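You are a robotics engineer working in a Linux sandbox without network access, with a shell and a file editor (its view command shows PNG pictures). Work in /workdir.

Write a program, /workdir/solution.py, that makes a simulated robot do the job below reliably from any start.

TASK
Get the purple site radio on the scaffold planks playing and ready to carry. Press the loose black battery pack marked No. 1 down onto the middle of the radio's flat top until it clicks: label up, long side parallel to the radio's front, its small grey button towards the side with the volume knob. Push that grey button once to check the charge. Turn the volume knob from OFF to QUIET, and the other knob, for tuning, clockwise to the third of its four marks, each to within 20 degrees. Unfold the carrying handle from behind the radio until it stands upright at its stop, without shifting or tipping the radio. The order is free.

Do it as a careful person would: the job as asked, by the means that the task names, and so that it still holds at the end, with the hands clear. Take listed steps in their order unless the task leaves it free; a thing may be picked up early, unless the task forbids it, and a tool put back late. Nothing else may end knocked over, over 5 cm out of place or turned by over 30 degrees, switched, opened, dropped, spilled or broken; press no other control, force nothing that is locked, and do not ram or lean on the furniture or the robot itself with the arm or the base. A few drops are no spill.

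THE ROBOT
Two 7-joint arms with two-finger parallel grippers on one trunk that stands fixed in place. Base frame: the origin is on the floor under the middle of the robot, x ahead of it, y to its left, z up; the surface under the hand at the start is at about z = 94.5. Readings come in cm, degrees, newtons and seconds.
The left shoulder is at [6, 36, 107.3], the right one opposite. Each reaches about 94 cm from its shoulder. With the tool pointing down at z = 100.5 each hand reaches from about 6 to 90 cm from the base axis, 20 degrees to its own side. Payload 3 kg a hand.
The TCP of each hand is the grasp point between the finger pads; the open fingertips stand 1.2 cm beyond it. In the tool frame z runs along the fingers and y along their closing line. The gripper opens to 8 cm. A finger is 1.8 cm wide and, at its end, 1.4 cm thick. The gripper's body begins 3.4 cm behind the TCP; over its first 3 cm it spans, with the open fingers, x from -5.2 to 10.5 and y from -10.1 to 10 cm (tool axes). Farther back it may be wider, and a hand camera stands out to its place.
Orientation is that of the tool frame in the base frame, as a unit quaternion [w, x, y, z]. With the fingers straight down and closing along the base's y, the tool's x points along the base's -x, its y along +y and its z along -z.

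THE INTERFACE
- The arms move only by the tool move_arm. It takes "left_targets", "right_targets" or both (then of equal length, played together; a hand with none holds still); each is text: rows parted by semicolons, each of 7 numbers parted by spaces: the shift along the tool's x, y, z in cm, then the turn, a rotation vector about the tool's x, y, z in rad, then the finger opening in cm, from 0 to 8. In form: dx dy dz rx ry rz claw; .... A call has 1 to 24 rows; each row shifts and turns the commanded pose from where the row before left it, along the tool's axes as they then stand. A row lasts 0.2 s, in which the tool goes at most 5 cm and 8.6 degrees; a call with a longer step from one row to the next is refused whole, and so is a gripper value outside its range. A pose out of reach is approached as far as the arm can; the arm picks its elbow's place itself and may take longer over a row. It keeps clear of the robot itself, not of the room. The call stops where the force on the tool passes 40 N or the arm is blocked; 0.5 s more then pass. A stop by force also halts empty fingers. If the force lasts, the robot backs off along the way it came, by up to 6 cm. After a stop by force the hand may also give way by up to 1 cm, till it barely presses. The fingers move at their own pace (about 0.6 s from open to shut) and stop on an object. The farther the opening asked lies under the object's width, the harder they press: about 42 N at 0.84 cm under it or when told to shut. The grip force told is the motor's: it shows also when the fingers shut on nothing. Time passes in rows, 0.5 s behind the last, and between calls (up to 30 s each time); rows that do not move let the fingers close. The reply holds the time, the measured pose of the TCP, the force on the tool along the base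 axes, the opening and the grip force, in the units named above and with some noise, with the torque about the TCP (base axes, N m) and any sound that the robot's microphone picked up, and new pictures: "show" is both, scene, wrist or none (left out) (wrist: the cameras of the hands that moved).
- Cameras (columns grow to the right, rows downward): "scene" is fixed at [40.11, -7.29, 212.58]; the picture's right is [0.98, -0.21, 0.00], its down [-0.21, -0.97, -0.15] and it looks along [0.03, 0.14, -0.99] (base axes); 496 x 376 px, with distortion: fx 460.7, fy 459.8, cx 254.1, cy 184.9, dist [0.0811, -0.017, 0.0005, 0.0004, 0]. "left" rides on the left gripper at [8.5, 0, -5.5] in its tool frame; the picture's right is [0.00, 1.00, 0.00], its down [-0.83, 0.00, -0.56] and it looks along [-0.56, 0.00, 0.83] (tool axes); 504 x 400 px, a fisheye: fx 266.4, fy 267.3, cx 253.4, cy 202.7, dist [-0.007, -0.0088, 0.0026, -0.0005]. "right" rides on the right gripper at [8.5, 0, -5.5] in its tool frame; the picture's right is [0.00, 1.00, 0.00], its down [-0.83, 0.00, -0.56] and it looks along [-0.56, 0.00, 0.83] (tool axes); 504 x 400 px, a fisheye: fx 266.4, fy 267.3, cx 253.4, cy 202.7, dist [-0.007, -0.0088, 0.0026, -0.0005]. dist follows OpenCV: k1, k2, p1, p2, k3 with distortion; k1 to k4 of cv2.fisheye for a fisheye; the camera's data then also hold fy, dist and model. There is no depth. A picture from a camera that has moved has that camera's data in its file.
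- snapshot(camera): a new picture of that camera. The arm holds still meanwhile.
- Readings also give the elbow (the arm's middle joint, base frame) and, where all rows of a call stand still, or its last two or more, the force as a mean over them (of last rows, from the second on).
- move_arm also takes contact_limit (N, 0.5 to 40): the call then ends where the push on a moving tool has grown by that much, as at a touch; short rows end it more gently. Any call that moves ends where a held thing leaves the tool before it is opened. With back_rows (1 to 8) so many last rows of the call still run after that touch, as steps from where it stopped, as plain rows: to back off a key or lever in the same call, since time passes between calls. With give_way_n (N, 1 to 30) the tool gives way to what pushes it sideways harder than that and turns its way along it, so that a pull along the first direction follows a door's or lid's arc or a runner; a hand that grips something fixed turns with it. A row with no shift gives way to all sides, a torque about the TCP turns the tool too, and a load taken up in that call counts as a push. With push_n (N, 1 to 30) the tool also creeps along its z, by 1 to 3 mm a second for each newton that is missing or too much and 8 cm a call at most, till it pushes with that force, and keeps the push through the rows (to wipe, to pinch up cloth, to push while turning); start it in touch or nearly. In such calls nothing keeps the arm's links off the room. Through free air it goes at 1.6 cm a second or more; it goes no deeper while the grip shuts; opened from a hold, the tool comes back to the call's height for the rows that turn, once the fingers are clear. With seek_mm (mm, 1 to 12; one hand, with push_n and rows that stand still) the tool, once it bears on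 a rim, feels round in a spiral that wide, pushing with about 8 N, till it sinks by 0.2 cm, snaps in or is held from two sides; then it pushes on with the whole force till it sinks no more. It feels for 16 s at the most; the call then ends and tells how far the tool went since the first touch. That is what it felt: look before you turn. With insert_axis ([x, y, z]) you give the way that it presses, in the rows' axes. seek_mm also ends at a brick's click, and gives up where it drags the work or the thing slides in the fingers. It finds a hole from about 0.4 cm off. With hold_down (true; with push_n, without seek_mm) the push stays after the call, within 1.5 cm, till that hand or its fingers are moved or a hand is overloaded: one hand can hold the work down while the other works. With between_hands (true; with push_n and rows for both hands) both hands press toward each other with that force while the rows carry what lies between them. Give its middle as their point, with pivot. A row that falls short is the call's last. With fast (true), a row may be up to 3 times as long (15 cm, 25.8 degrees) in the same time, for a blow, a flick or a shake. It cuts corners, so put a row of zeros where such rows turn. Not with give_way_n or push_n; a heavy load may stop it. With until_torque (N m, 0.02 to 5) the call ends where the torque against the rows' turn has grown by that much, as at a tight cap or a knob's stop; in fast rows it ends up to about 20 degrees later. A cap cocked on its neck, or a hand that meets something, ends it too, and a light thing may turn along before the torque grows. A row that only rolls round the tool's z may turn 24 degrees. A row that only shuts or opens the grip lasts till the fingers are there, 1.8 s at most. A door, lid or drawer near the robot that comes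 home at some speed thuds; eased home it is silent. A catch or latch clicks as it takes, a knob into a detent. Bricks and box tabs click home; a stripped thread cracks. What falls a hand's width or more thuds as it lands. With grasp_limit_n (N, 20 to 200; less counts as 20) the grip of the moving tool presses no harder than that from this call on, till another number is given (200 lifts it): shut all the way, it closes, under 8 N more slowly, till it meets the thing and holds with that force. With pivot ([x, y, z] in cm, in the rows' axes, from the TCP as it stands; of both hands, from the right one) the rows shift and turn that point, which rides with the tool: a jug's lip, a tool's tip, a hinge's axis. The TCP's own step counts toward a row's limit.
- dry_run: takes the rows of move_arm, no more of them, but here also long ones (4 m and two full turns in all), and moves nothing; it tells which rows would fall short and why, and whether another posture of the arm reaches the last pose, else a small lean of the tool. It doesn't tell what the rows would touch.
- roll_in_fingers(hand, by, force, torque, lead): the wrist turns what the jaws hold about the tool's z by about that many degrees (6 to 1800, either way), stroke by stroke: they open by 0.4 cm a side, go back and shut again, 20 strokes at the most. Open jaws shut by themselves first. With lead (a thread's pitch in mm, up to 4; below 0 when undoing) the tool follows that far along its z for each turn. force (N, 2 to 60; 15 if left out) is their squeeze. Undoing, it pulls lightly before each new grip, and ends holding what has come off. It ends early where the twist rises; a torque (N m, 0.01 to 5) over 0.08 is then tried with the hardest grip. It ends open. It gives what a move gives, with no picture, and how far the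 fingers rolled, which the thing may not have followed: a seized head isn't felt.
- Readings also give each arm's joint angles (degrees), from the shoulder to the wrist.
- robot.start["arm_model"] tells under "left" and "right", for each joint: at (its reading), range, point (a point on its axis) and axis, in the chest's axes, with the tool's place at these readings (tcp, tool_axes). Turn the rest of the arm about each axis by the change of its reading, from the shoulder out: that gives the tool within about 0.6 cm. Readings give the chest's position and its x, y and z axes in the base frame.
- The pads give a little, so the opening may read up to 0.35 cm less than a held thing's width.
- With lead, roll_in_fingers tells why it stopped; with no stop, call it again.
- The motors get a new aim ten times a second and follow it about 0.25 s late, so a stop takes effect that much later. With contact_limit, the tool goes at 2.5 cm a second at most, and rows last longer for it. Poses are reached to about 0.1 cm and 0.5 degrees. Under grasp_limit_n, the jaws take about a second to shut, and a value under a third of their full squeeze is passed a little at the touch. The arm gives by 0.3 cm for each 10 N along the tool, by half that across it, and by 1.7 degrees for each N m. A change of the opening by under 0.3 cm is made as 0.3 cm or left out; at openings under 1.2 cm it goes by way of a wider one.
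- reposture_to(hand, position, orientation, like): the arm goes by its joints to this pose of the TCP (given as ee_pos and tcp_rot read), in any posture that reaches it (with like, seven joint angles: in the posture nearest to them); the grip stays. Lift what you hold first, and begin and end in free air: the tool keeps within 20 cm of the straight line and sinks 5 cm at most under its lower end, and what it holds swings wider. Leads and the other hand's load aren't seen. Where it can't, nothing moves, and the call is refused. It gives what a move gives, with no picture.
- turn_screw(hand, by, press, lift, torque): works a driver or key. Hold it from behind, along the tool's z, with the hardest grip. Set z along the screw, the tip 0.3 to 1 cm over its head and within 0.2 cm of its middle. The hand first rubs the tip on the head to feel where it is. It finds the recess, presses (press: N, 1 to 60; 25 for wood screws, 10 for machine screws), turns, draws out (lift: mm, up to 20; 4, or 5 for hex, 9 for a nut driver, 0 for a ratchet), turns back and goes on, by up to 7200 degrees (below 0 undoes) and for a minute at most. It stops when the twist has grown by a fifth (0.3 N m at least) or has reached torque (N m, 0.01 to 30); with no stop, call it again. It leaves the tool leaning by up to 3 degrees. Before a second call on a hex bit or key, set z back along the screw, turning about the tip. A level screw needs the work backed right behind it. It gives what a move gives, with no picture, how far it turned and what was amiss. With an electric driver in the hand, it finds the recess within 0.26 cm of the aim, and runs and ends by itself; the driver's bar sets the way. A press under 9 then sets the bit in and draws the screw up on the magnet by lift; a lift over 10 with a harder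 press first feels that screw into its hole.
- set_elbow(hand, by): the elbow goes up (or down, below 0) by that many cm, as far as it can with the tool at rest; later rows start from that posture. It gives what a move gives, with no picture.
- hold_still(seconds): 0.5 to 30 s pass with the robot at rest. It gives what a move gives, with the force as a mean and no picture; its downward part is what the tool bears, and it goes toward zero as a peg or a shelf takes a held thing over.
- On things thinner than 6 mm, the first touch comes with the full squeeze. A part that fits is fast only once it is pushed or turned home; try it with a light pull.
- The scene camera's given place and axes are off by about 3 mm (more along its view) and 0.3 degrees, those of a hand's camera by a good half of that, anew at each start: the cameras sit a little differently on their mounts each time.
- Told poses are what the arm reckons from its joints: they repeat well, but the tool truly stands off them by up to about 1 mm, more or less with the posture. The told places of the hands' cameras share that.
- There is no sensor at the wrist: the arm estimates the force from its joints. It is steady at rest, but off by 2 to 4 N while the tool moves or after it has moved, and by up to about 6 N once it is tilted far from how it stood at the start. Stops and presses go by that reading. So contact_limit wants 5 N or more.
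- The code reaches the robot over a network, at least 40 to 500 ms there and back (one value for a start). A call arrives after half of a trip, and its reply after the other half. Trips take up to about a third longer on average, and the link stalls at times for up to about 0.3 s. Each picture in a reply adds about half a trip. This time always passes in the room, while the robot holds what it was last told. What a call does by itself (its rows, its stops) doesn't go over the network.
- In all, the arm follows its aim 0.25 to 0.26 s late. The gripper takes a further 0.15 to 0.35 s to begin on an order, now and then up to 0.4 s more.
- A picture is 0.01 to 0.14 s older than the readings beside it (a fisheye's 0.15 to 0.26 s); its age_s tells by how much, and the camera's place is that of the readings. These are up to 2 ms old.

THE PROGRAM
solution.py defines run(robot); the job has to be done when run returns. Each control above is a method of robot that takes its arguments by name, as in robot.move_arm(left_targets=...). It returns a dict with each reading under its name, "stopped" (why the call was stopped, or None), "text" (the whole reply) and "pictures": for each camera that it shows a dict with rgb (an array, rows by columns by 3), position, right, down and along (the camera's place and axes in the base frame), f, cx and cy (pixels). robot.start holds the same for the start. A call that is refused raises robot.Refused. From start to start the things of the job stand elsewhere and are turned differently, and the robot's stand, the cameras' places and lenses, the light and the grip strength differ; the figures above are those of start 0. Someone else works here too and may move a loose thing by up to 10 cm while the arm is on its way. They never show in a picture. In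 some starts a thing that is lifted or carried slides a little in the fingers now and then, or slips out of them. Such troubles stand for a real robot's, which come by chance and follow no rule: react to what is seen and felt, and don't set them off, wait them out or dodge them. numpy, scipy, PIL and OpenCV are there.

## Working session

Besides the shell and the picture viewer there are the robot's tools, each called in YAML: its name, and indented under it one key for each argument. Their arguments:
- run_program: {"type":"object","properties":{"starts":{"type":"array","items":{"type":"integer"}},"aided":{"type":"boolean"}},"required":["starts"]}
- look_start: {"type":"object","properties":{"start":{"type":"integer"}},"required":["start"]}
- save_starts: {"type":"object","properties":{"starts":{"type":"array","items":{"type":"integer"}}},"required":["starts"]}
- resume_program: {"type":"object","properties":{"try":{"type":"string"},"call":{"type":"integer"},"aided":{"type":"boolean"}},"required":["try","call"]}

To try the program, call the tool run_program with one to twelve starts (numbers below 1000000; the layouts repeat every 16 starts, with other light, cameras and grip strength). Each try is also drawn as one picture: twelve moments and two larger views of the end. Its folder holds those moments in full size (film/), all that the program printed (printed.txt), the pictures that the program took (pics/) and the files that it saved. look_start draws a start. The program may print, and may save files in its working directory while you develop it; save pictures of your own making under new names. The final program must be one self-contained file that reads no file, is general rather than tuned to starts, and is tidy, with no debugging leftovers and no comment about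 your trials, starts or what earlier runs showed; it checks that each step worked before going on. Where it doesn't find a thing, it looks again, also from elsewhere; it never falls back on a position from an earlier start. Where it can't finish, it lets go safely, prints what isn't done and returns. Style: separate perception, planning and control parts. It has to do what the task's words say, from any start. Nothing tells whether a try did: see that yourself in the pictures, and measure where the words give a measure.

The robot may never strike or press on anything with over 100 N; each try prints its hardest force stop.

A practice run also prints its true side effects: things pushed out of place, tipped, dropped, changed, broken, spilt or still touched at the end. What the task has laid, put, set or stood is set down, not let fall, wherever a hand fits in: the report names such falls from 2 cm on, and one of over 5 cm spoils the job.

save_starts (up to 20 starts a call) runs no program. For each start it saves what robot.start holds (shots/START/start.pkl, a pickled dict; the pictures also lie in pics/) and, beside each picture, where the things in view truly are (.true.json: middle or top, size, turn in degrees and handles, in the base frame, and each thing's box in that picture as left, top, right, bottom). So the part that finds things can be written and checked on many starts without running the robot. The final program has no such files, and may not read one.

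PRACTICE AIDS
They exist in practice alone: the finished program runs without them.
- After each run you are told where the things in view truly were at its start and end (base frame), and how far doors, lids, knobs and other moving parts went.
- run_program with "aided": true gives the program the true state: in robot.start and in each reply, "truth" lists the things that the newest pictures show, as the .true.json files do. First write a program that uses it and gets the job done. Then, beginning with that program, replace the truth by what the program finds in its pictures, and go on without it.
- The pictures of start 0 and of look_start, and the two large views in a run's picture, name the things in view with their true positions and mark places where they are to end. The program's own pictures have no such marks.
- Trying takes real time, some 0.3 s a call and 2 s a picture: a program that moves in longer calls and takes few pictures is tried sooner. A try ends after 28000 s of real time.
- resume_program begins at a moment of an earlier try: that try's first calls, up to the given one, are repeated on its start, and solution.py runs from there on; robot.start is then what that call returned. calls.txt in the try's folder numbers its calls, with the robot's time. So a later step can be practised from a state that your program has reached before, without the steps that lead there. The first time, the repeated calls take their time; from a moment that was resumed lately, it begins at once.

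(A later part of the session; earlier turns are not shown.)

View /tmp/m0.png

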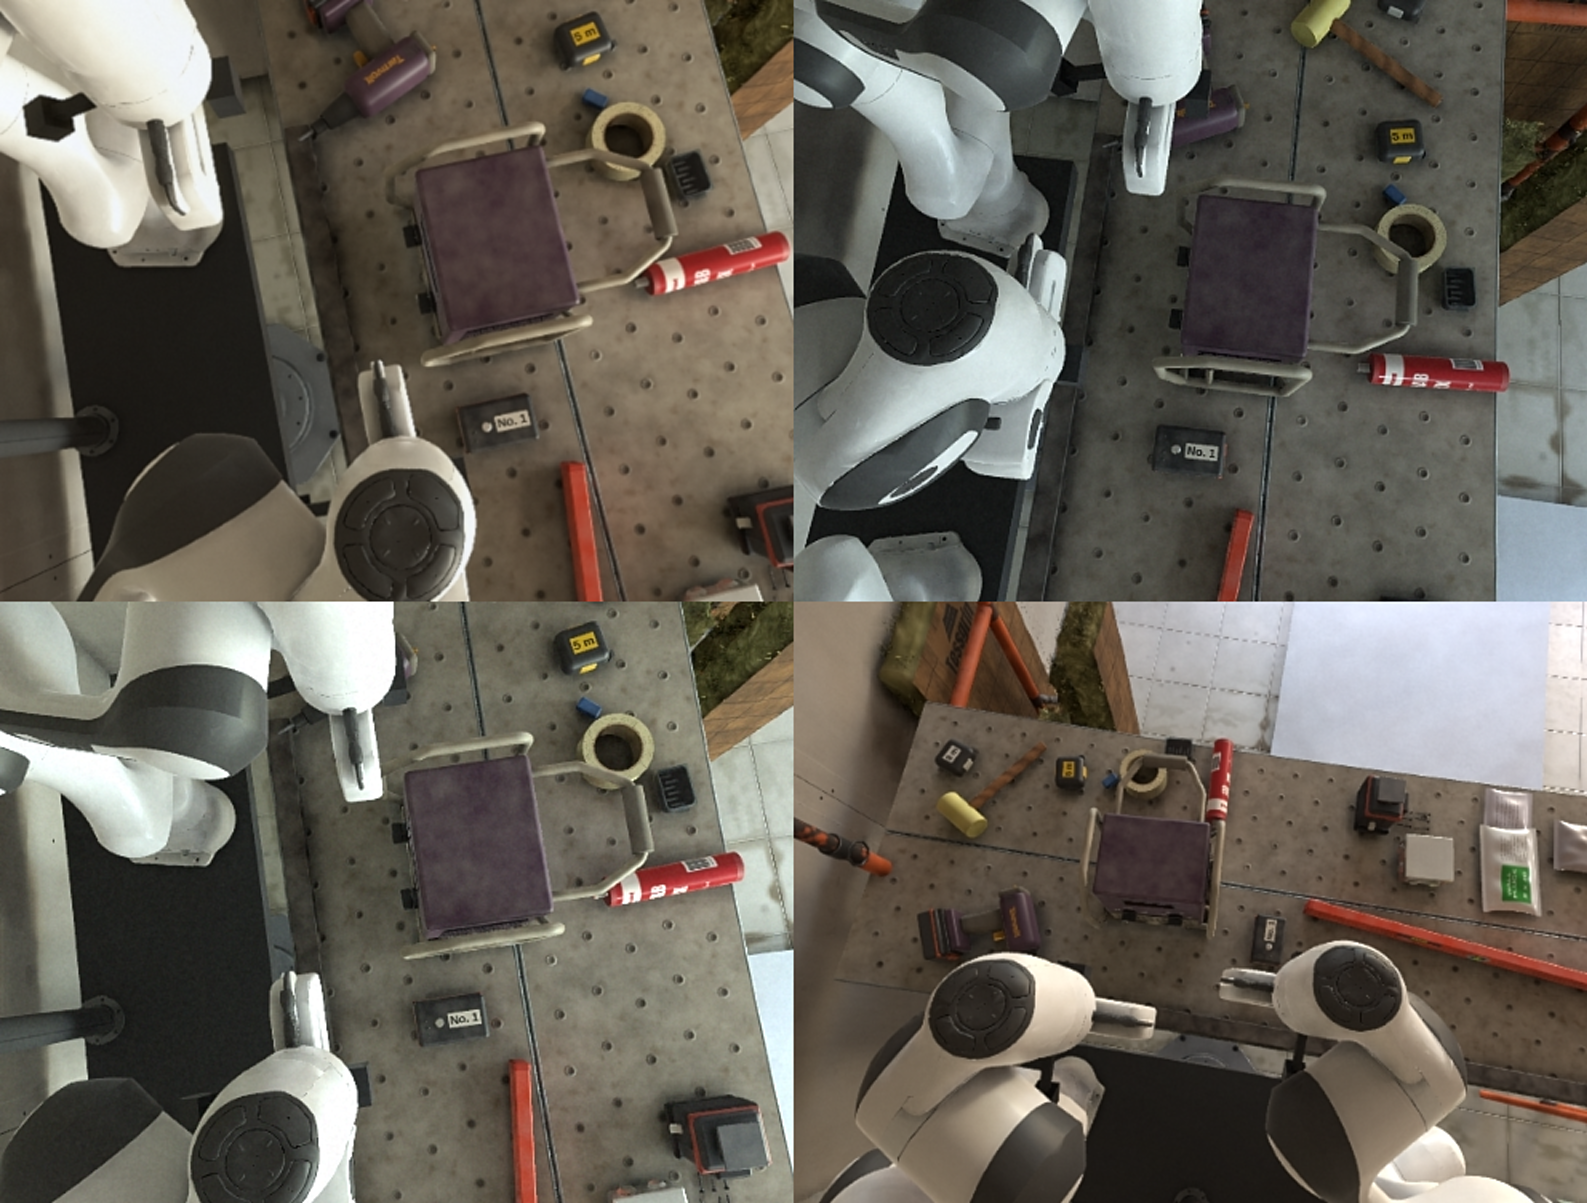

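View /tmp/m1.png

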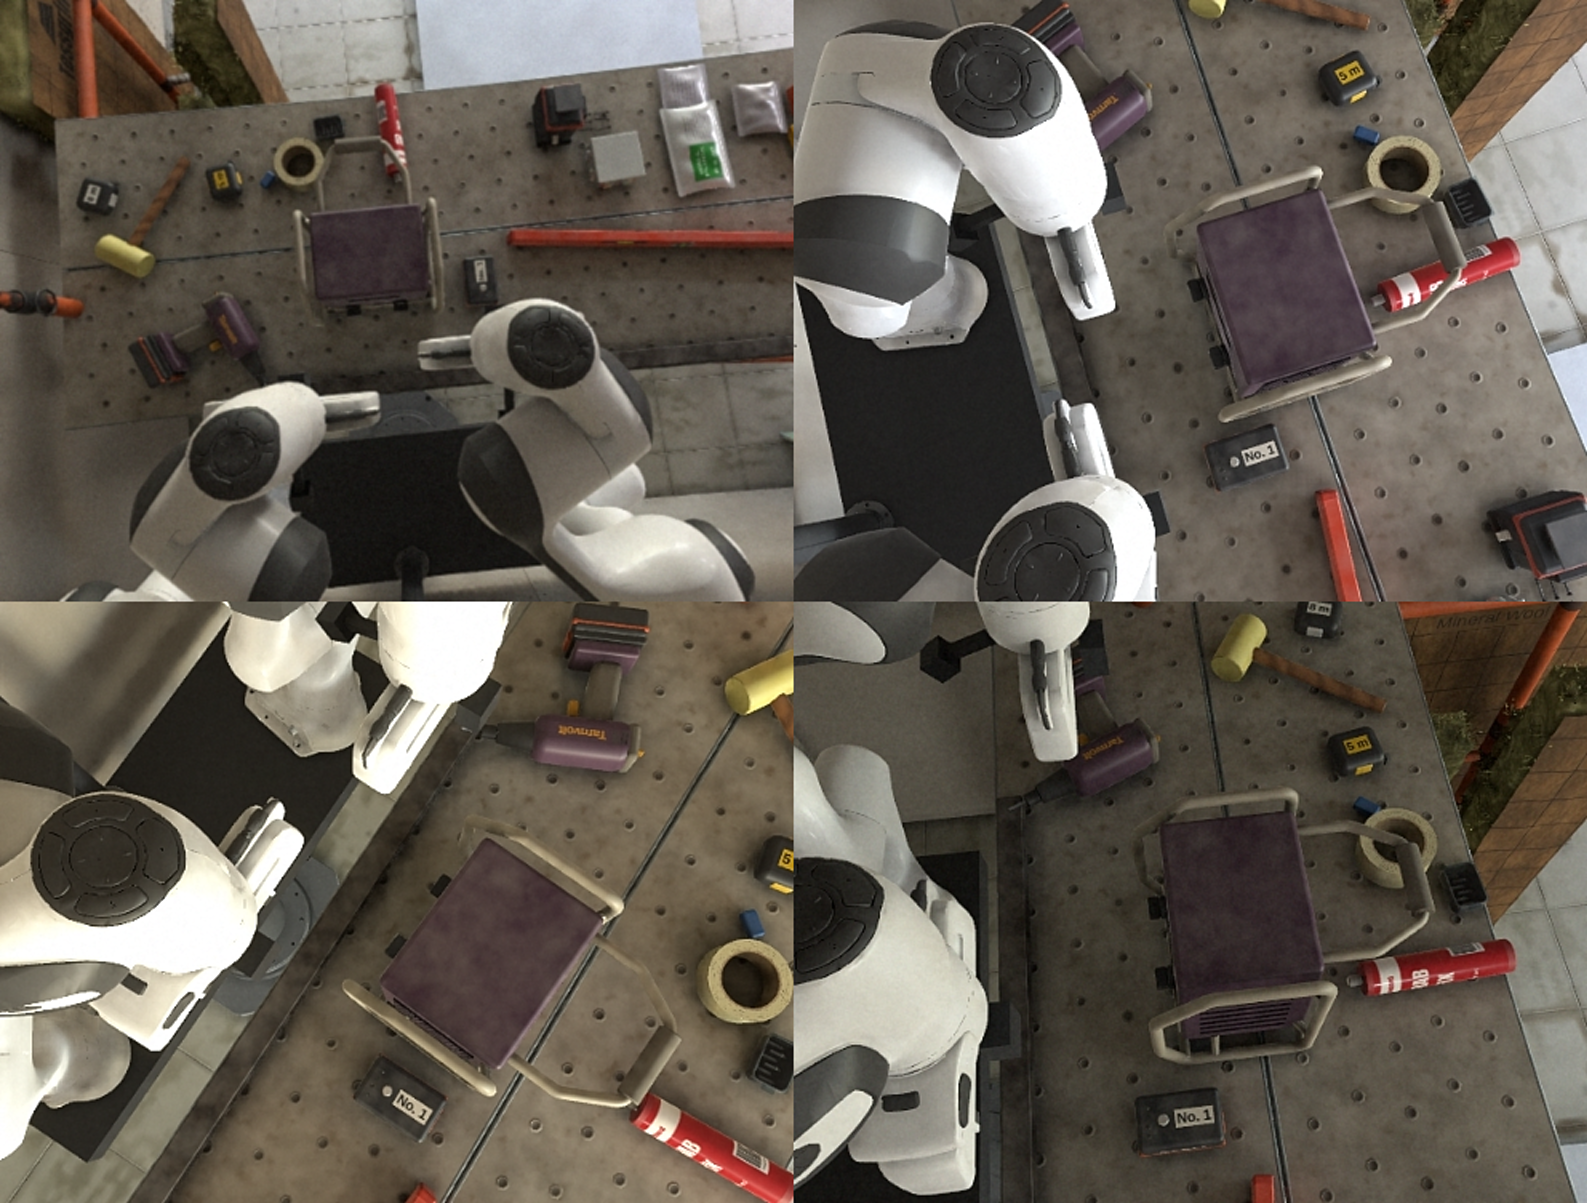

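View /tmp/m2.png

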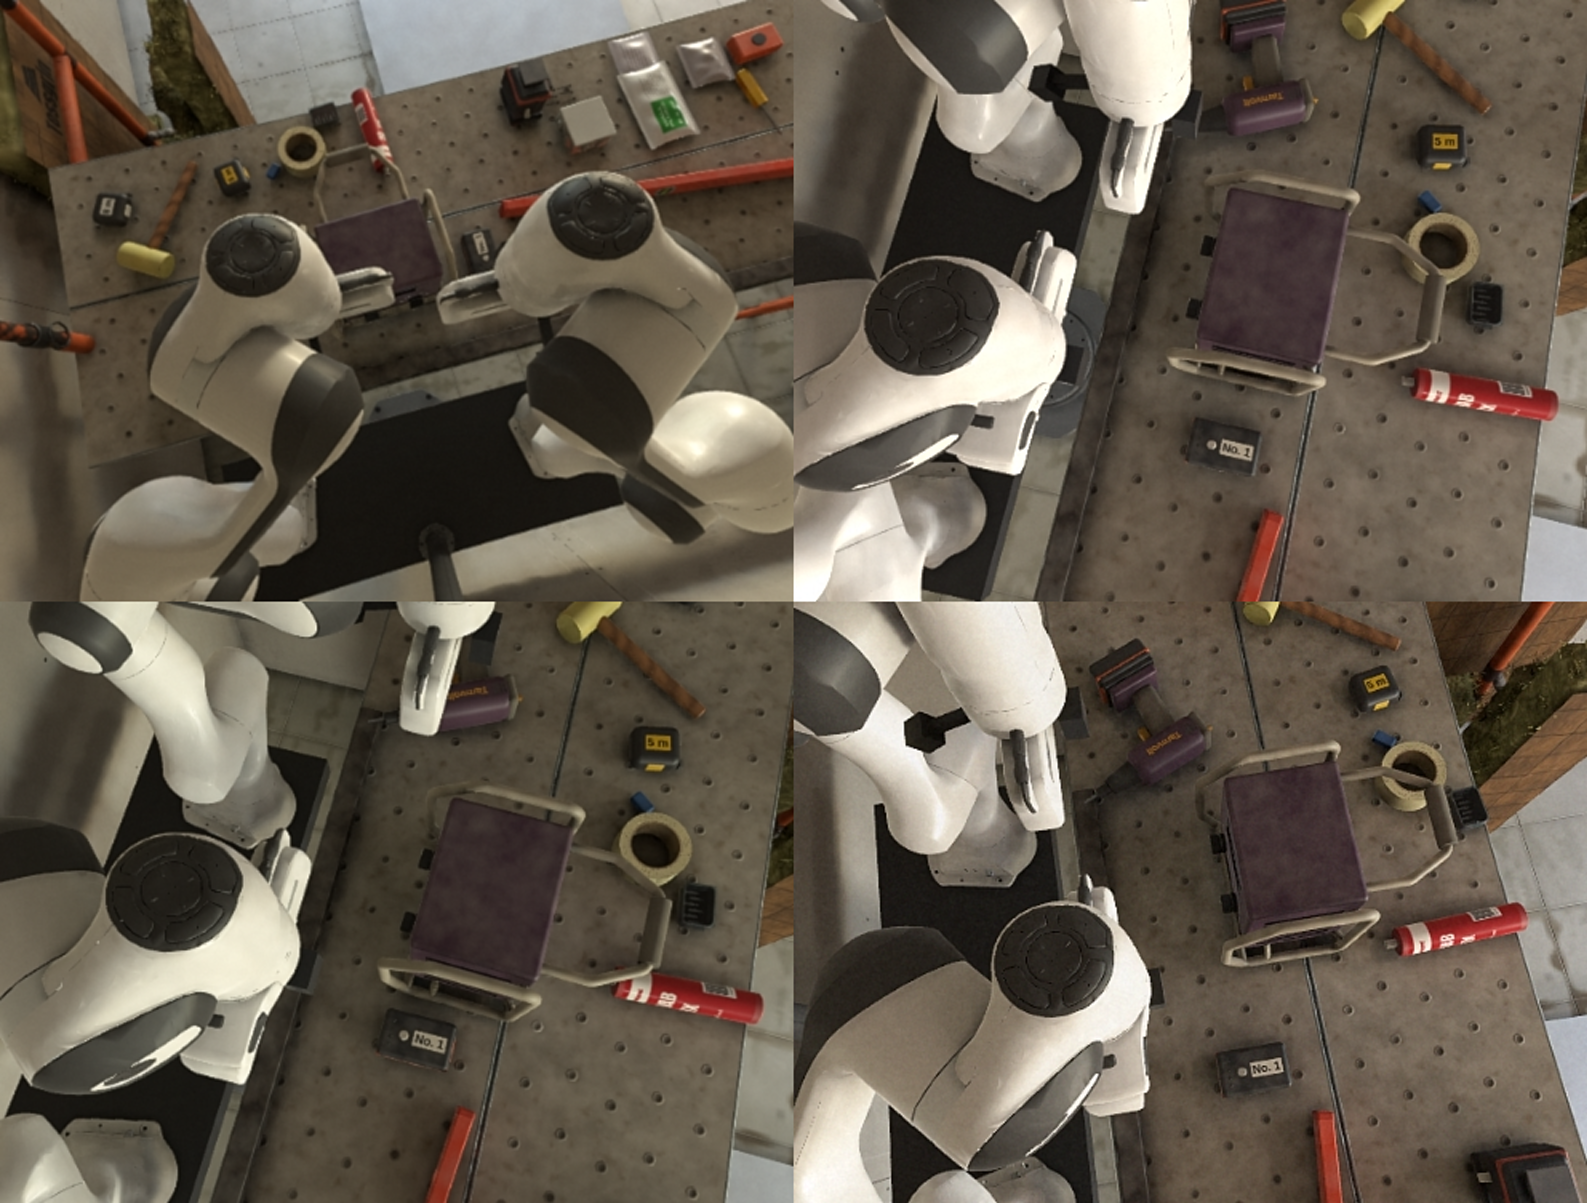

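View /tmp/m3.png

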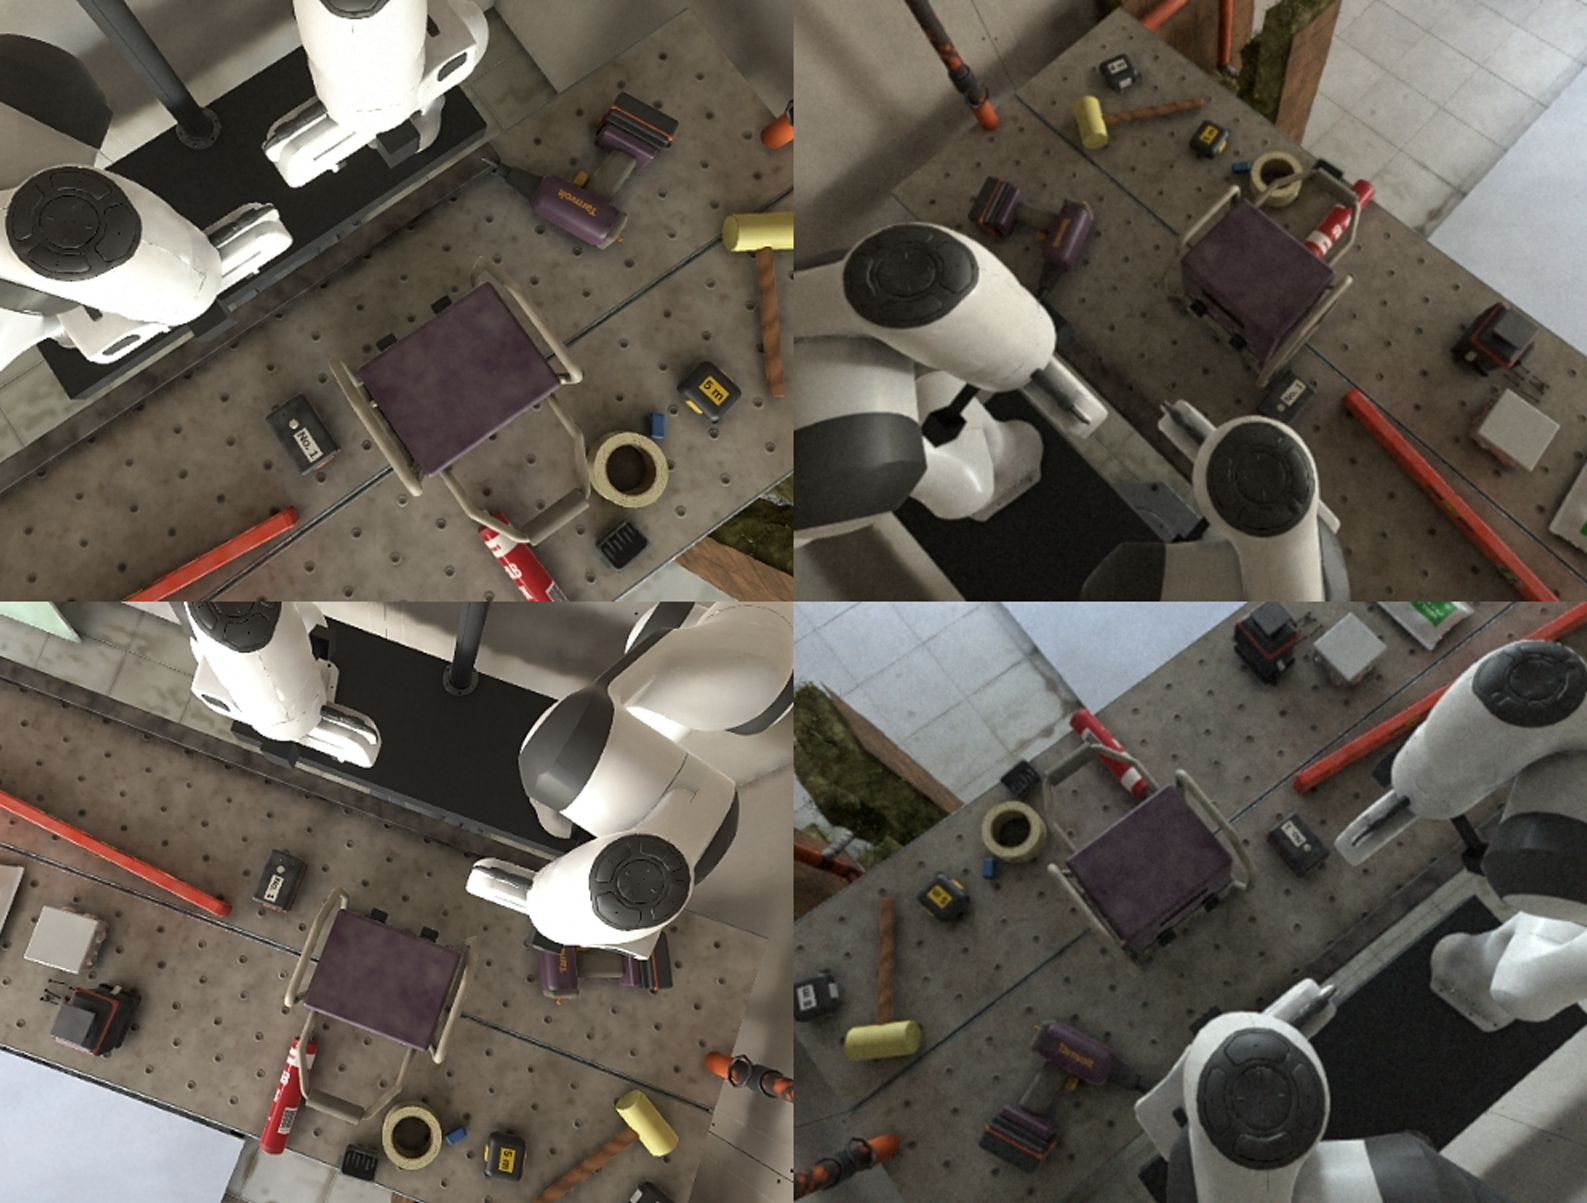

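```bash
mkdir -p /workdir/dev && cd /workdir/dev && cat > kin.py <<'EOF'
import numpy as np
from scipy.spatial.transform import Rotation as Rot

def rotvec(v):
    return Rot.from_rotvec(v).as_matrix()

def axis_rot(a, t):
    K = np.array([[0, -a[2], a[1]], [a[2], 0, -a[0]], [-a[1], a[0], 0]])
    return np.eye(3) + np.sin(t) * K + (1 - np.cos(t)) * K @ K

class ArmModel:
    def __init__(self, start, hand):
        m = start["arm_model"][hand]
        origin = np.array(start["chest position"], float)
        chest = np.array(start["chest axes"], float).T
        self.at = np.radians(m["at"])
        self.low, self.high = np.radians(m["range"]).T
        self.points = np.array(m["point"]) @ chest.T + origin
        axes = np.array(m["axis"]) @ chest.T
        self.axes = axes / np.linalg.norm(axes, axis=1, keepdims=True)
        self.tcp = chest @ np.array(m["tcp"]) + origin
        self.tool = Rot.from_matrix(chest @ np.array(m["tool_axes"]).T).as_matrix()

    def forward(self, q):
        R, t = np.eye(3), np.zeros(3)
        points, axes = [], []
        for p, a, d in zip(self.points, self.axes, q - self.at):
            points.append(R @ p + t)
            axes.append(R @ a)
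            J = axis_rot(a, d)
            t = t + R @ (p - J @ p)
            R = R @ J
        return R @ self.tcp + t, R @ self.tool, np.array(points), np.array(axes)

    def solve(self, pos, R, seed, margin=0.05, it=80):
        q = np.array(seed, float)
        for _ in range(it):
            p, Rn, pts, ax = self.forward(q)
            e = np.r_[pos - p, 30 * Rot.from_matrix(R @ Rn.T).as_rotvec()]
            if np.linalg.norm(e) < 0.02:
                return q
            J = np.vstack([np.cross(ax, p - pts).T, 30 * ax.T])
            dq = J.T @ np.linalg.solve(J @ J.T + 4 * np.eye(6), e)
            q = np.clip(q + dq * min(1, 0.4 / np.abs(dq).max()), self.low + margin, self.high - margin)
        return None
EOF
cat > t1.py <<'EOF'
import pickle,numpy as np
from kin import *
np.set_printoptions(precision=1,suppress=True,linewidth=160)
d=pickle.load(open('../shots/0/start.pkl','rb'))
rng=np.random.default_rng(0)
for hand in ['left','right']:
    A=ArmModel(d,hand)
    for knob in [(46,16,108),(46,6,108)]:
      for roll in [0,180]:
        # tool z=+x ; roll 0: tool x down
        R=np.array([[0,0,-1],[0,1,0],[1,0,0]]).T.astype(float)@axis_rot([0,0,1],np.radians(roll))
        print(hand,knob,roll)
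        sols=[]
        for k in range(60):
            q=A.solve(np.array(knob,float),R,rng.uniform(A.low,A.high) if k else A.at)
            if q is not None:
                p,Rn,pts,ax=A.forward(q)
                if pts[3][2]>120 and abs(q[2])<np.pi/2: sols.append((q,pts))
        sols.sort(key=lambda s:-s[1][3][2])
        for q,pts in sols[:5]: print('   ',np.degrees(q),'elbow',pts[3],'wrist',pts[4])
EOF
python3 t1.py
```

```text
left (46, 16, 108) 0
    [ 100.7  -60.1  -69.1  170.5 -154.1   90.8  116.1] elbow [ 18.4  60.  125.6] wrist [ 25.3  23.9 111.9]
    [ 100.7  -60.1  -69.1  170.5 -154.1   90.8  116.1] elbow [ 18.4  60.  125.6] wrist [ 25.3  23.9 111.9]
    [ 100.7  -60.1  -69.1  170.5 -154.1   90.8  116.1] elbow [ 18.4  60.  125.6] wrist [ 25.3  23.9 111.9]
left (46, 16, 108) 180
    [  40.2  -26.1   -1.   165.2 -132.9   59.8  -29. ] elbow [  1.1  40.3 139.3] wrist [ 25.3  20.3 115.7]
    [  15.4  -27.9   24.2  163.8 -131.1   51.7  -21.7] elbow [ -2.8  34.9 138.8] wrist [ 25.3  19.2 116.2]
    [  12.9  -28.4   26.7  163.6 -130.9   50.8  -20.8] elbow [ -3.2  34.3 138.6] wrist [ 25.3  19.1 116.2]
    [  63.8  -29.1  -25.3  166.5 -135.7   67.7  -36.2] elbow [  5.2  45.5 138.5] wrist [ 25.3  21.2 115.1]
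    [  64.8  -29.4  -26.4  166.5 -135.8   68.   -36.6] elbow [  5.4  45.8 138.5] wrist [ 25.3  21.2 115.1]
left (46, 6, 108) 0
left (46, 6, 108) 180
    [  40.4  -12.9   11.9  153.3 -119.9   65.3  -31.8] elbow [  5.5  34.2 139.9] wrist [ 25.3  10.6 115.5]
    [  32.8  -13.3   19.4  153.1 -119.4   63.9  -31. ] elbow [  4.7  33.5 139.9] wrist [ 25.3  10.5 115.5]
    [  84.7  -15.1  -31.5  154.3 -123.3   73.7  -36.3] elbow [ 10.1  37.9 139.7] wrist [ 25.3  11.2 115.1]
    [  92.4  -16.8  -39.2  154.5 -124.3   75.7  -37.6] elbow [ 11.3  38.8 139.4] wrist [ 25.3  11.4 115. ]
    [ 130.4  -58.9  -78.1  159.1 -149.7  106.1  -64.1] elbow [ 29.1  50.7 125.1] wrist [ 25.3  13.9 111.8]
right (46, 16, 108) 0
right (46, 16, 108) 180
    [  53.3   16.5   15.   118.6 -108.8   77.2  -44.1] elbow [ 14.2 -21.4 135.3] wrist [ 25.3   9.9 114.3]
    [  86.6   17.2  -21.   118.1 -102.9   69.2  -42.2] elbow [  9.9 -19.5 135.2] wrist [ 25.3  10.1 114.5]
    [  39.8   18.1   29.7  118.9 -111.5   80.7  -45.2] elbow [ 16.1 -22.2 135.1] wrist [ 25.3   9.8 114.2]
    [  24.3   22.3   47.1  119.4 -115.8   86.1  -47.1] elbow [ 19.1 -23.4 134.4] wrist [ 25.3   9.5 114. ]
    [  21.7   23.4   50.2  119.5 -116.8   87.3  -47.6] elbow [ 19.8 -23.7 134.2] wrist [ 25.3   9.5 113.9]
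right (46, 6, 108) 0
    [ 158.3  -57.2  -88.6  141.  -146.4  112.5  116.1] elbow [ 33.6 -38.1 124.6] wrist [ 25.3  -1.9 111.9]
right (46, 6, 108) 180
    [  79.1    3.2  -17.1  135.7 -111.2   71.3  -37.5] elbow [ 10.2 -27.  138.4] wrist [ 25.3   0.6 115. ]
    [  36.3    3.4   26.2  135.9 -112.3   73.3  -38.1] elbow [ 11.3 -27.6 138.4] wrist [ 25.3   0.6 114.9]
    [  31.1    3.5   31.4  135.9 -112.5   73.6  -38.3] elbow [ 11.4 -27.7 138.4] wrist [ 25.3   0.6 114.9]
    [ 104.3    4.2  -42.7  135.6 -110.4   69.8  -36.9] elbow [  9.3 -26.5 138.4] wrist [ 25.3   0.7 115. ]
    [  12.     4.7   50.9  136.1 -113.3   75.   -38.8] elbow [ 12.2 -28.1 138.4] wrist [ 25.3   0.5 114.9]
```

```bash
cd /workdir/dev && cat > ctl0.py <<'EOF'
import pickle, time
np.set_printoptions(precision=2,suppress=True,linewidth=160)
DOWN=np.diag([-1.,1,-1])
def q2R(q): return Rot.from_quat([q[1],q[2],q[3],q[0]]).as_matrix()
def R2q(R):
    x,y,z,w=Rot.from_matrix(R).as_quat(); return [float(w),float(x),float(y),float(z)]
def Rz(d): return axis_rot([0,0,1],np.radians(d))
def Ry(d): return axis_rot([0,1,0],np.radians(d))
def Rx(d): return axis_rot([1,0,0],np.radians(d))
class Ex:
    def __init__(s,robot):
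        s.r=robot; s.st=dict(robot.start); s.n=0; s.claw={h:robot.start.get(h+'_grip_width',8.) for h in('left','right')}
        s.claw={h:8. if c>7.8 else c for h,c in s.claw.items()}
    def up(s,rep,quiet=False):
        s.st.update(rep); s.last=rep
        if not quiet: print('   >',' | '.join(l for l in rep['text'].split('\n') if not l.startswith('chest')))
        return rep
    def pose(s,h): return np.array(s.st[h+'_ee_pos']),q2R(s.st[h+'_tcp_rot'])
    def rows(s,h,way,step=4.5,turn=8):
        p,R=s.pose(h); rows=[]
        for p1,R1,c in way:
            rv=Rot.from_matrix(R.T@R1).as_rotvec()
            n=max(1,int(np.ceil(max(np.linalg.norm(p1-p)/step,np.degrees(np.linalg.norm(rv))/turn))))
            d=(p1-p)/n
            for i in range(n):
                rows.append(np.r_[R.T@d,rv/n,c]); R=R@rotvec(rv/n)
            p=np.array(p1,float)
        return rows
    def go(s,h,p=None,R=None,claw=None,step=4.5,turn=8,**kw):
        p0,R0=s.pose(h)
        if claw is not None: s.claw[h]=claw
        rows=s.rows(h,[(p0 if p is None else np.array(p,float),R0 if R is None else R,s.claw[h])],step,turn)
        return s.play(h,rows,**kw)
    def play(s,h,rows,**kw):
        for i in range(0,len(rows),24):
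            t='; '.join(' '.join(f'{v:.4f}' for v in r) for r in rows[i:i+24])
            print('move',h,len(rows[i:i+24]),kw)
            rep=s.up(s.r.move_arm(**{h+'_targets':t},**kw))
            if rep['stopped']: break
        return rep
    def rep(s,h,p,R,like=None):
        kw={} if like is None else {'like':[float(v) for v in like]}
        print('reposture',h,p)
        return s.up(s.r.reposture_to(hand=h,position=[float(v) for v in p],orientation=R2q(R),**kw))
    def snap(s,cam,name=None):
        rep=s.r.snapshot(camera=cam); s.up(rep,True)
        pic=rep['pictures'][cam]
        pickle.dump({'pic':pic,'truth':rep.get('truth'),'st':{k:v for k,v in s.st.items() if k not in('pictures',)}},open(f'{name or s.n}_{cam}.pkl','wb')); s.n+=1
        return pic
    def truth(s):
        return {t['name']:t for t in s.r.start['truth']}
EOF
cat > e1.py <<'EOF'
def run(robot):
    E=Ex(robot)
    print(robot.start['truth'])
    E.go('left',[25,45,145])
    E.go('right',[52,-13,125])
    E.snap('right','bat0')
    E.go('right',[55,-13,113])
    E.snap('right','bat1')
    E.go('right',[54,11,145])
    E.snap('right','top0')
    E.go('right',[30,-5,140])
    F=Ry(-90)@DOWN@Rz(180)
    E.rep('right',[30,5,125],F,[50,10,10,125,-110,75,-40])
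    E.snap('right','front0')
    E.go('right',[32,11,108],F)
    E.snap('right','front1')
    E.go('right',[39,11,108],F)
    E.snap('right','front2')
    E.go('right',[39,16,108],F)
    E.snap('right','front3')
    E.go('right',[39,6,108],F)
    E.snap('right','front4')
    E.snap('scene','front4')
EOF
cat kin.py ctl0.py e1.py > ../solution.py
```

```text
(no output)
```

run_program:
  starts: [0]
  aided: true

```text
start 0: the program ran to its end; ended at 18 s after 19 calls; force stops 0; side effects: none; picture: runs/002_start0/film.png
truly, at the start (base frame, cm): site radio middle [54.3, 11.0, 108.3], turned -90.0 degrees; battery gauge button middle [51.0, -13.0, 100.7], slid to -0.0 (shut 0.0, open 0.3); radio volume knob middle [46.2, 16.0, 108.0], turned to 0.0 degrees (shut 0.0, open 180.0); radio tuning knob middle [46.2, 6.0, 108.0], turned to 0.0 degrees (shut 0.0, open 210.0); radio carrying handle middle [73.9, 11.0, 118.8], turned to -0.0 degrees (shut 0.0, open 90.0)
truly, at the end (base frame, cm): site radio middle [54.3, 14.6, 108.3], turned -90.0 degrees; battery gauge button middle [51.0, -13.0, 100.7], slid to -0.0 (shut 0.0, open 0.3); radio volume knob middle [46.2, 19.7, 108.0], turned to 0.0 degrees (shut 0.0, open 180.0); radio tuning knob middle [46.1, 9.7, 108.0], turned to 0.0 degrees (shut 0.0, open 210.0); radio carrying handle middle [73.9, 14.4, 118.8], turned to -0.0 degrees (shut 0.0, open 90.0); battery pack middle [53.0, -13.0, 97.4], turned 0.0 degrees; screw gun bit middle [33.2, 37.8, 98.2], turned to -0.2 degrees (shut 0.0, open 360.0); screw gun middle [42.4, 48.6, 98.1], turned -155.0 degrees; screw gun trigger middle [44.4, 48.6, 98.1], slid to -0.0 (shut 0.0, open 0.8)
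truly, parts that move: battery gauge button slides from 0 (shut) to 3 (open) mm: -0 at the start, -0 to -0 on the way, -0 at the end; radio volume knob turns from 0 (shut) to 180 (open) degrees: 0 at the start, 0 to 0 on the way, 0 at the end; radio tuning knob turns from 0 (shut) to 210 (open) degrees: 0 at the start, 0 to 0 on the way, 0 at the end; radio carrying handle turns from 0 (shut) to 90 (open) degrees: -0 at the start, -0 to -0 on the way, -0 at the end; laser pendulum switch turns from 0 (shut) to 60 (open) degrees: -0 at the start, -0 to -0 on the way, -0 at the end; screw gun bit turns from 0 (shut) to 360 (open) degrees: -0.2 at the start, -0.2 to -0.2 on the way, -0.2 at the end; screw gun trigger slides from 0 (shut) to 8 (open) mm: -0 at the start, -0 to -0 on the way, -0 at the end
5.12] | right_ee_pos: [31.98, 10.98, 108.01] | right_tcp_rot: [0.0, 0.705, -0.002, 0.709] | right_force: [1.5, -0.8, -3.7] | right_torque: [-0.2, -0.47, 0.01] | right_grip_width: 7.99 | right_finger_force: 0.0 | right_joint angles: [76.0, 3.9, 6.9, 135.3, -95.8, 86.0, -40.4] | right_elbow: [7.5, -25.7, 138.3] | right joints allow a turn about the tool's z of: [150.0, -160.0]
move right 2 {}
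   > time_s: 15.2 | left_ee_pos: [25.04, 45.01, 144.96] | left_tcp_rot: [0.001, 0.0, 1.0, 0.0] | left_force: [-1.5, 1.0, -0.1] | left_torque: [0.0, -0.06, 0.06] | left_grip_width: 7.99 | left_finger_force: 0.2 | left_joint angles: [24.7, -45.5, -16.0, 94.0, -14.8, 129.3, 3.8] | left_elbow: [-8.5, 45.2, 135.12] | right_ee_pos: [39.06, 11.06, 107.88] | right_tcp_rot: [0.001, 0.709, 0.003, 0.705] | right_force: [2.1, -1.8, -2.7] | right_torque: [-0.16, -0.3, 0.01] | right_grip_width: 7.99 | right_finger_force: 0.1 | right_joint angles: [70.5, 5.8, 2.9, 132.5, -102.7, 78.8, -40.8] | right_elbow: [9.39, -25.1, 137.9] | right joints allow a turn about the tool's z of: [150.0, -160.0]
move right 2 {}
   > time_s: 16.2 | left_ee_pos: [25.05, 44.98, 144.97] | left_tcp_rot: [0.001, 0.0, 1.0, 0.0] | left_force: [-0.2, 0.4, 1.0] | left_torque: [-0.06, 0.09, -0.04] | left_grip_width: 7.99 | left_finger_force: 0.1 | left_joint angles: [24.7, -45.5, -16.0, 94.0, -14.8, 129.3, 3.8] | left_elbow: [-8.5, 45.2, 135.12] | right_ee_pos: [38.98, 15.92, 108.01] | right_tcp_rot: [-0.001, 0.708, -0.002, 0.706] | right_force: [1.4, -1.1, -3.4] | right_torque: [-0.17, -0.51, -0.08] | right_grip_width: 7.99 | right_finger_force: 0.0 | right_joint angles: [71.1, 12.5, 4.1, 123.4, -101.2, 80.2, -43.0] | right_elbow: [10.31, -21.69, 136.41] | right joints allow a turn about the tool's z of: [160.0, -160.0]
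move right 3 {}
   > time_s: 17.5 | left_ee_pos: [25.07, 45.04, 144.94] | left_tcp_rot: [0.001, 0.0, 1.0, 0.0] | left_force: [-1.0, 1.4, 0.7] | left_torque: [-0.14, -0.03, -0.05] | left_grip_width: 7.99 | left_finger_force: 0.1 | left_joint angles: [24.7, -45.5, -16.0, 94.0, -14.7, 129.3, 3.8] | left_elbow: [-8.5, 45.2, 135.12] | right_ee_pos: [38.96, 6.06, 108.08] | right_tcp_rot: [0.0, 0.708, 0.002, 0.706] | right_force: [3.3, -1.4, -3.2] | right_torque: [-0.18, -0.25, -0.02] | right_grip_width: 7.99 | right_finger_force: 0.1 | right_joint angles: [68.2, -1.5, 3.1, 141.4, -104.5, 77.8, -38.7] | right_elbow: [8.29, -28.91, 139.13] | right joints allow a turn about the tool's z of: [150.0, -170.0]
```

```bash
cd /workdir; ls runs/002_start0 runs/002_start0/*/; cat runs/002_start0/calls.txt | cut -c1-200; cut -c1-1500 runs/002_start0/printed.txt | head -3;  grep -o 'time_s: [0-9.]*\|right_ee_pos[^|]*\|right_force[^|]*' runs/002_start0/printed.txt | paste - - -
```

```text
runs/002_start0:
bat0_right.pkl
bat1_right.pkl
calls.txt
film
film.png
front0_right.pkl
front1_right.pkl
front2_right.pkl
front3_right.pkl
front4_right.pkl
front4_scene.pkl
pics
printed.txt
solution.py
top0_right.pkl

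runs/002_start0/film/:
00_0s.png
01_0s.png
02_7s.png
03_7s.png
04_7s.png
05_13s.png
06_13s.png
07_18s.png
08_18s.png
09_18s.png
10_18s.png
11_18s.png

runs/002_start0/pics/:
000_left.json
000_left.png
000_right.json
000_right.png
000_scene.json
000_scene.png
003_right.json
003_right.png
005_right.json
005_right.png
008_right.json
008_right.png
012_right.json
012_right.png
014_right.json
014_right.png
016_right.json
016_right.png
018_right.json
018_right.png
020_right.json
020_right.png
021_scene.json
021_scene.png
1 1.8 s move_arm
2 3.5 s move_arm
3 3.6 s snapshot
4 4.8 s move_arm
5 4.8 s snapshot
6 7.1 s move_arm
7 7.2 s snapshot
8 9.3 s move_arm
9 12.6 s reposture_to
10 12.6 s snapshot
11 14.2 s move_arm
12 14.2 s snapshot
13 15.2 s move_arm
14 15.3 s snapshot
15 16.2 s move_arm
16 16.3 s snapshot
17 17.5 s move_arm
18 17.5 s snapshot
19 17.6 s snapshot
[{'name': 'site radio', 'centre': [54.3, 11.0, 108.3], 'size': [27.2, 22.3, 28.0], 'yaw': -90.0, 'tilt': 0, 'foot_top_z': [94.3, 122.3]}, {'name': 'battery gauge button', 'centre': [51.0, -13.0, 100.7], 'moves': 'slides', 'axis': [0.0, 0.0, -1.0], 'now': -0.0, 'shut_open': [0.0, 0.3]}, {'name': 'radio volume knob', 'centre': [46.2, 16.0, 108.0], 'handles': [[45.4, 16.0, 108.0]], 'moves': 'turns', 'axis': [1.0, 0.0, 0.0], 'pivot': [47.2, 16.0, 108.0], 'now': 0.0, 'shut_open': [0.0, 180.0]}, {'name': 'radio tuning knob', 'centre': [46.2, 6.0, 108.0], 'handles': [[45.4, 6.0, 108.0]], 'moves': 'turns', 'axis': [1.0, 0.0, 0.0], 'pivot': [47.2, 6.0, 108.0], 'now': 0.0, 'shut_open': [0.0, 210.0]}, {'name': 'radio carrying handle', 'centre': [73.9, 11.0, 118.8], 'handles': [[77.2, 11.0, 118.8]], 'moves': 'turns', 'axis': [0.0, -1.0, 0.0], 'pivot': [61.7, 11.0, 118.8], 'now': -0.0, 'shut_open': [0.0, 90.0]}]
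move left 6 {}
   > time_s: 1.8 | left_ee_pos: [24.97, 44.96, 145.0] | left_tcp_rot: [0.001, 0.001, 1.0, -0.002] | left_force: [0.5, 0.6, 1.7] | left_torque: [-0.01, 0.15, 0.0] | left_grip_width: 7.99 | left_finger_force: 0.0 | left_joint angles: [24.8, -45.6, -16.1, 93.9, -14.6, 129.4, 3.8] | left_elbow: [-8.5, 45.2, 135.09] | right_ee_pos: [38.61, -13.99, 143.93] | right_tcp_rot: [0.0, 0.0, 1.0, 0.0] | right_force: [1.2, -0.7, -1.4] | right_torque: [0.14, 0.19, 0.03] | right_grip_width: 7.99 | right_finger_force: 0.0 | right_joint angles: [22.9, -14.9, 8.2, 77.9, 2.3, 116.8, 31.8] | right_elbow: [5.41, -34.99, 139.89] | left joints allow a turn about the tool's z of: [360.0, -240.0]
time_s: 1.8	right_ee_pos: [38.61, -13.99, 143.93] 	right_force: [1.2, -0.7, -1.4] 
time_s: 3.5	right_ee_pos: [51.94, -12.9, 125.02] 	right_force: [0.8, 0.2, -1.2] 
time_s: 4.8	right_ee_pos: [55.03, -12.98, 113.01] 	right_force: [0.0, 1.0, -0.6] 
time_s: 7.1	right_ee_pos: [54.33, 3.28, 134.66] 	right_force: [1.2, -0.5, -1.0] 
time_s: 9.3	right_ee_pos: [29.91, -4.96, 139.93] 	right_force: [2.3, 1.9, -3.2] 
time_s: 12.6	right_ee_pos: [29.99, 5.02, 125.0] 	right_force: [2.2, 0.2, -3.0] 
time_s: 14.2	right_ee_pos: [31.98, 10.98, 108.01] 	right_force: [1.5, -0.8, -3.7] 
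time_s: 15.2	right_ee_pos: [39.06, 11.06, 107.88] 	right_force: [2.1, -1.8, -2.7] 
time_s: 16.2	right_ee_pos: [38.98, 15.92, 108.01] 	right_force: [1.4, -1.1, -3.4] 
time_s: 17.5	right_ee_pos: [38.96, 6.06, 108.08] 	right_force: [3.3, -1.4, -3.2] 
```

View /workdir/runs/002_start0/film.png

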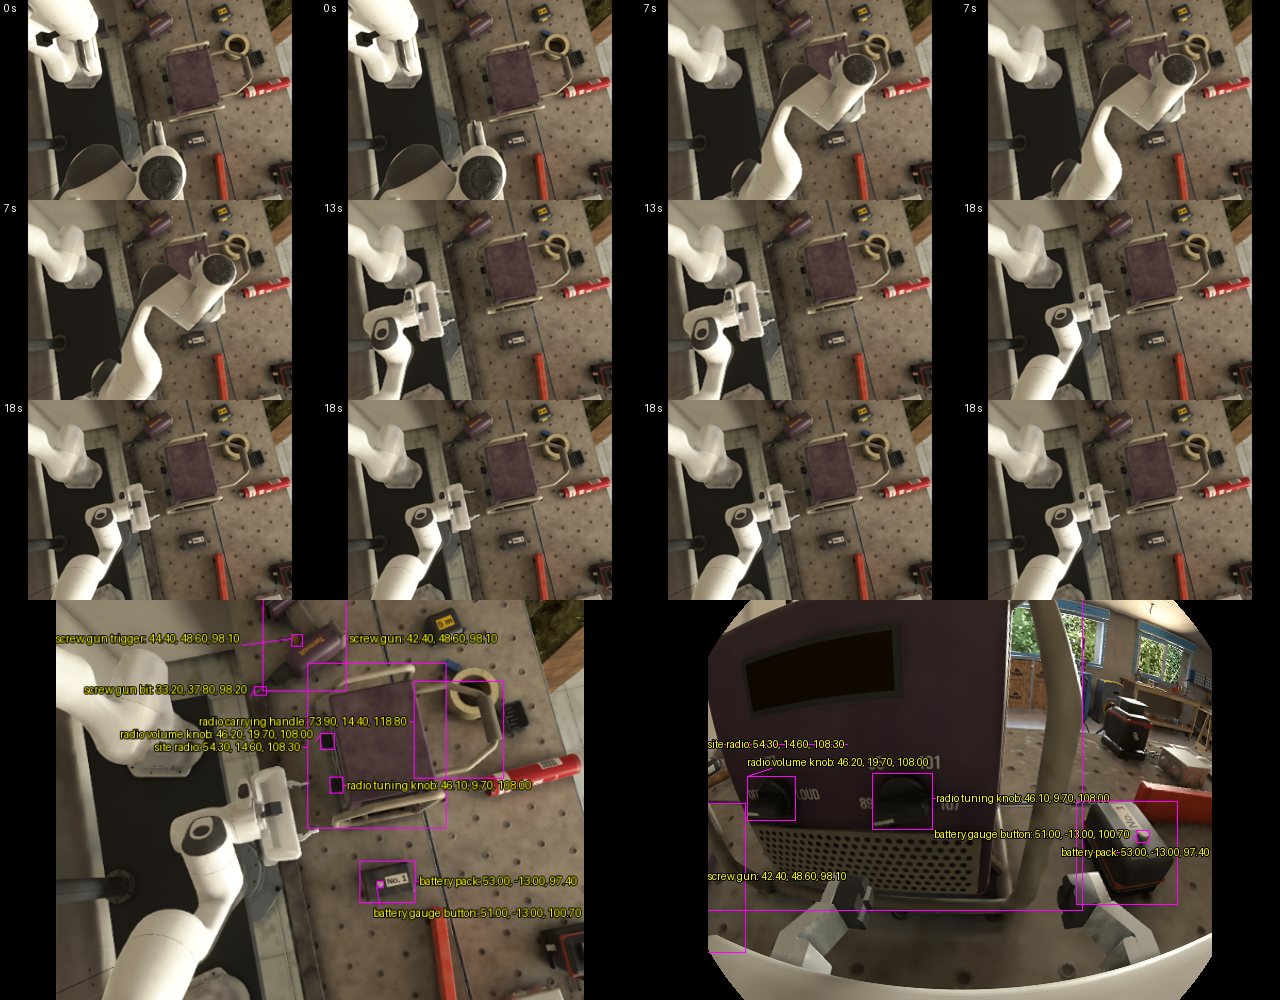

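```bash
cd /workdir; cat > dev/mont.py <<'EOF'
import sys,cv2,numpy as np
# mont.py out scale cols files...
out,sc,cols=sys.argv[1],float(sys.argv[2]),int(sys.argv[3])
ims=[cv2.imread(f) for f in sys.argv[4:]]
h=max(i.shape[0] for i in ims); w=max(i.shape[1] for i in ims)
ims=[cv2.copyMakeBorder(i,0,h-i.shape[0],0,w-i.shape[1],0) for i in ims]
while len(ims)%cols: ims.append(np.zeros_like(ims[0]))
m=np.vstack([np.hstack(ims[i:i+cols]) for i in range(0,len(ims),cols)])
cv2.imwrite(out,cv2.resize(m,None,fx=sc,fy=sc,interpolation=cv2.INTER_CUBIC if sc>1 else cv2.INTER_AREA))
EOF
P=runs/002_start0/pics; python3 dev/mont.py /tmp/a.png 1.7 2 $P/005_right.png $P/012_right.png $P/014_right.png $P/018_right.png; grep -n -i 'stop\|block' runs/002_start0/printed.txt | cut -c1-300
```

```text
(no output)
```

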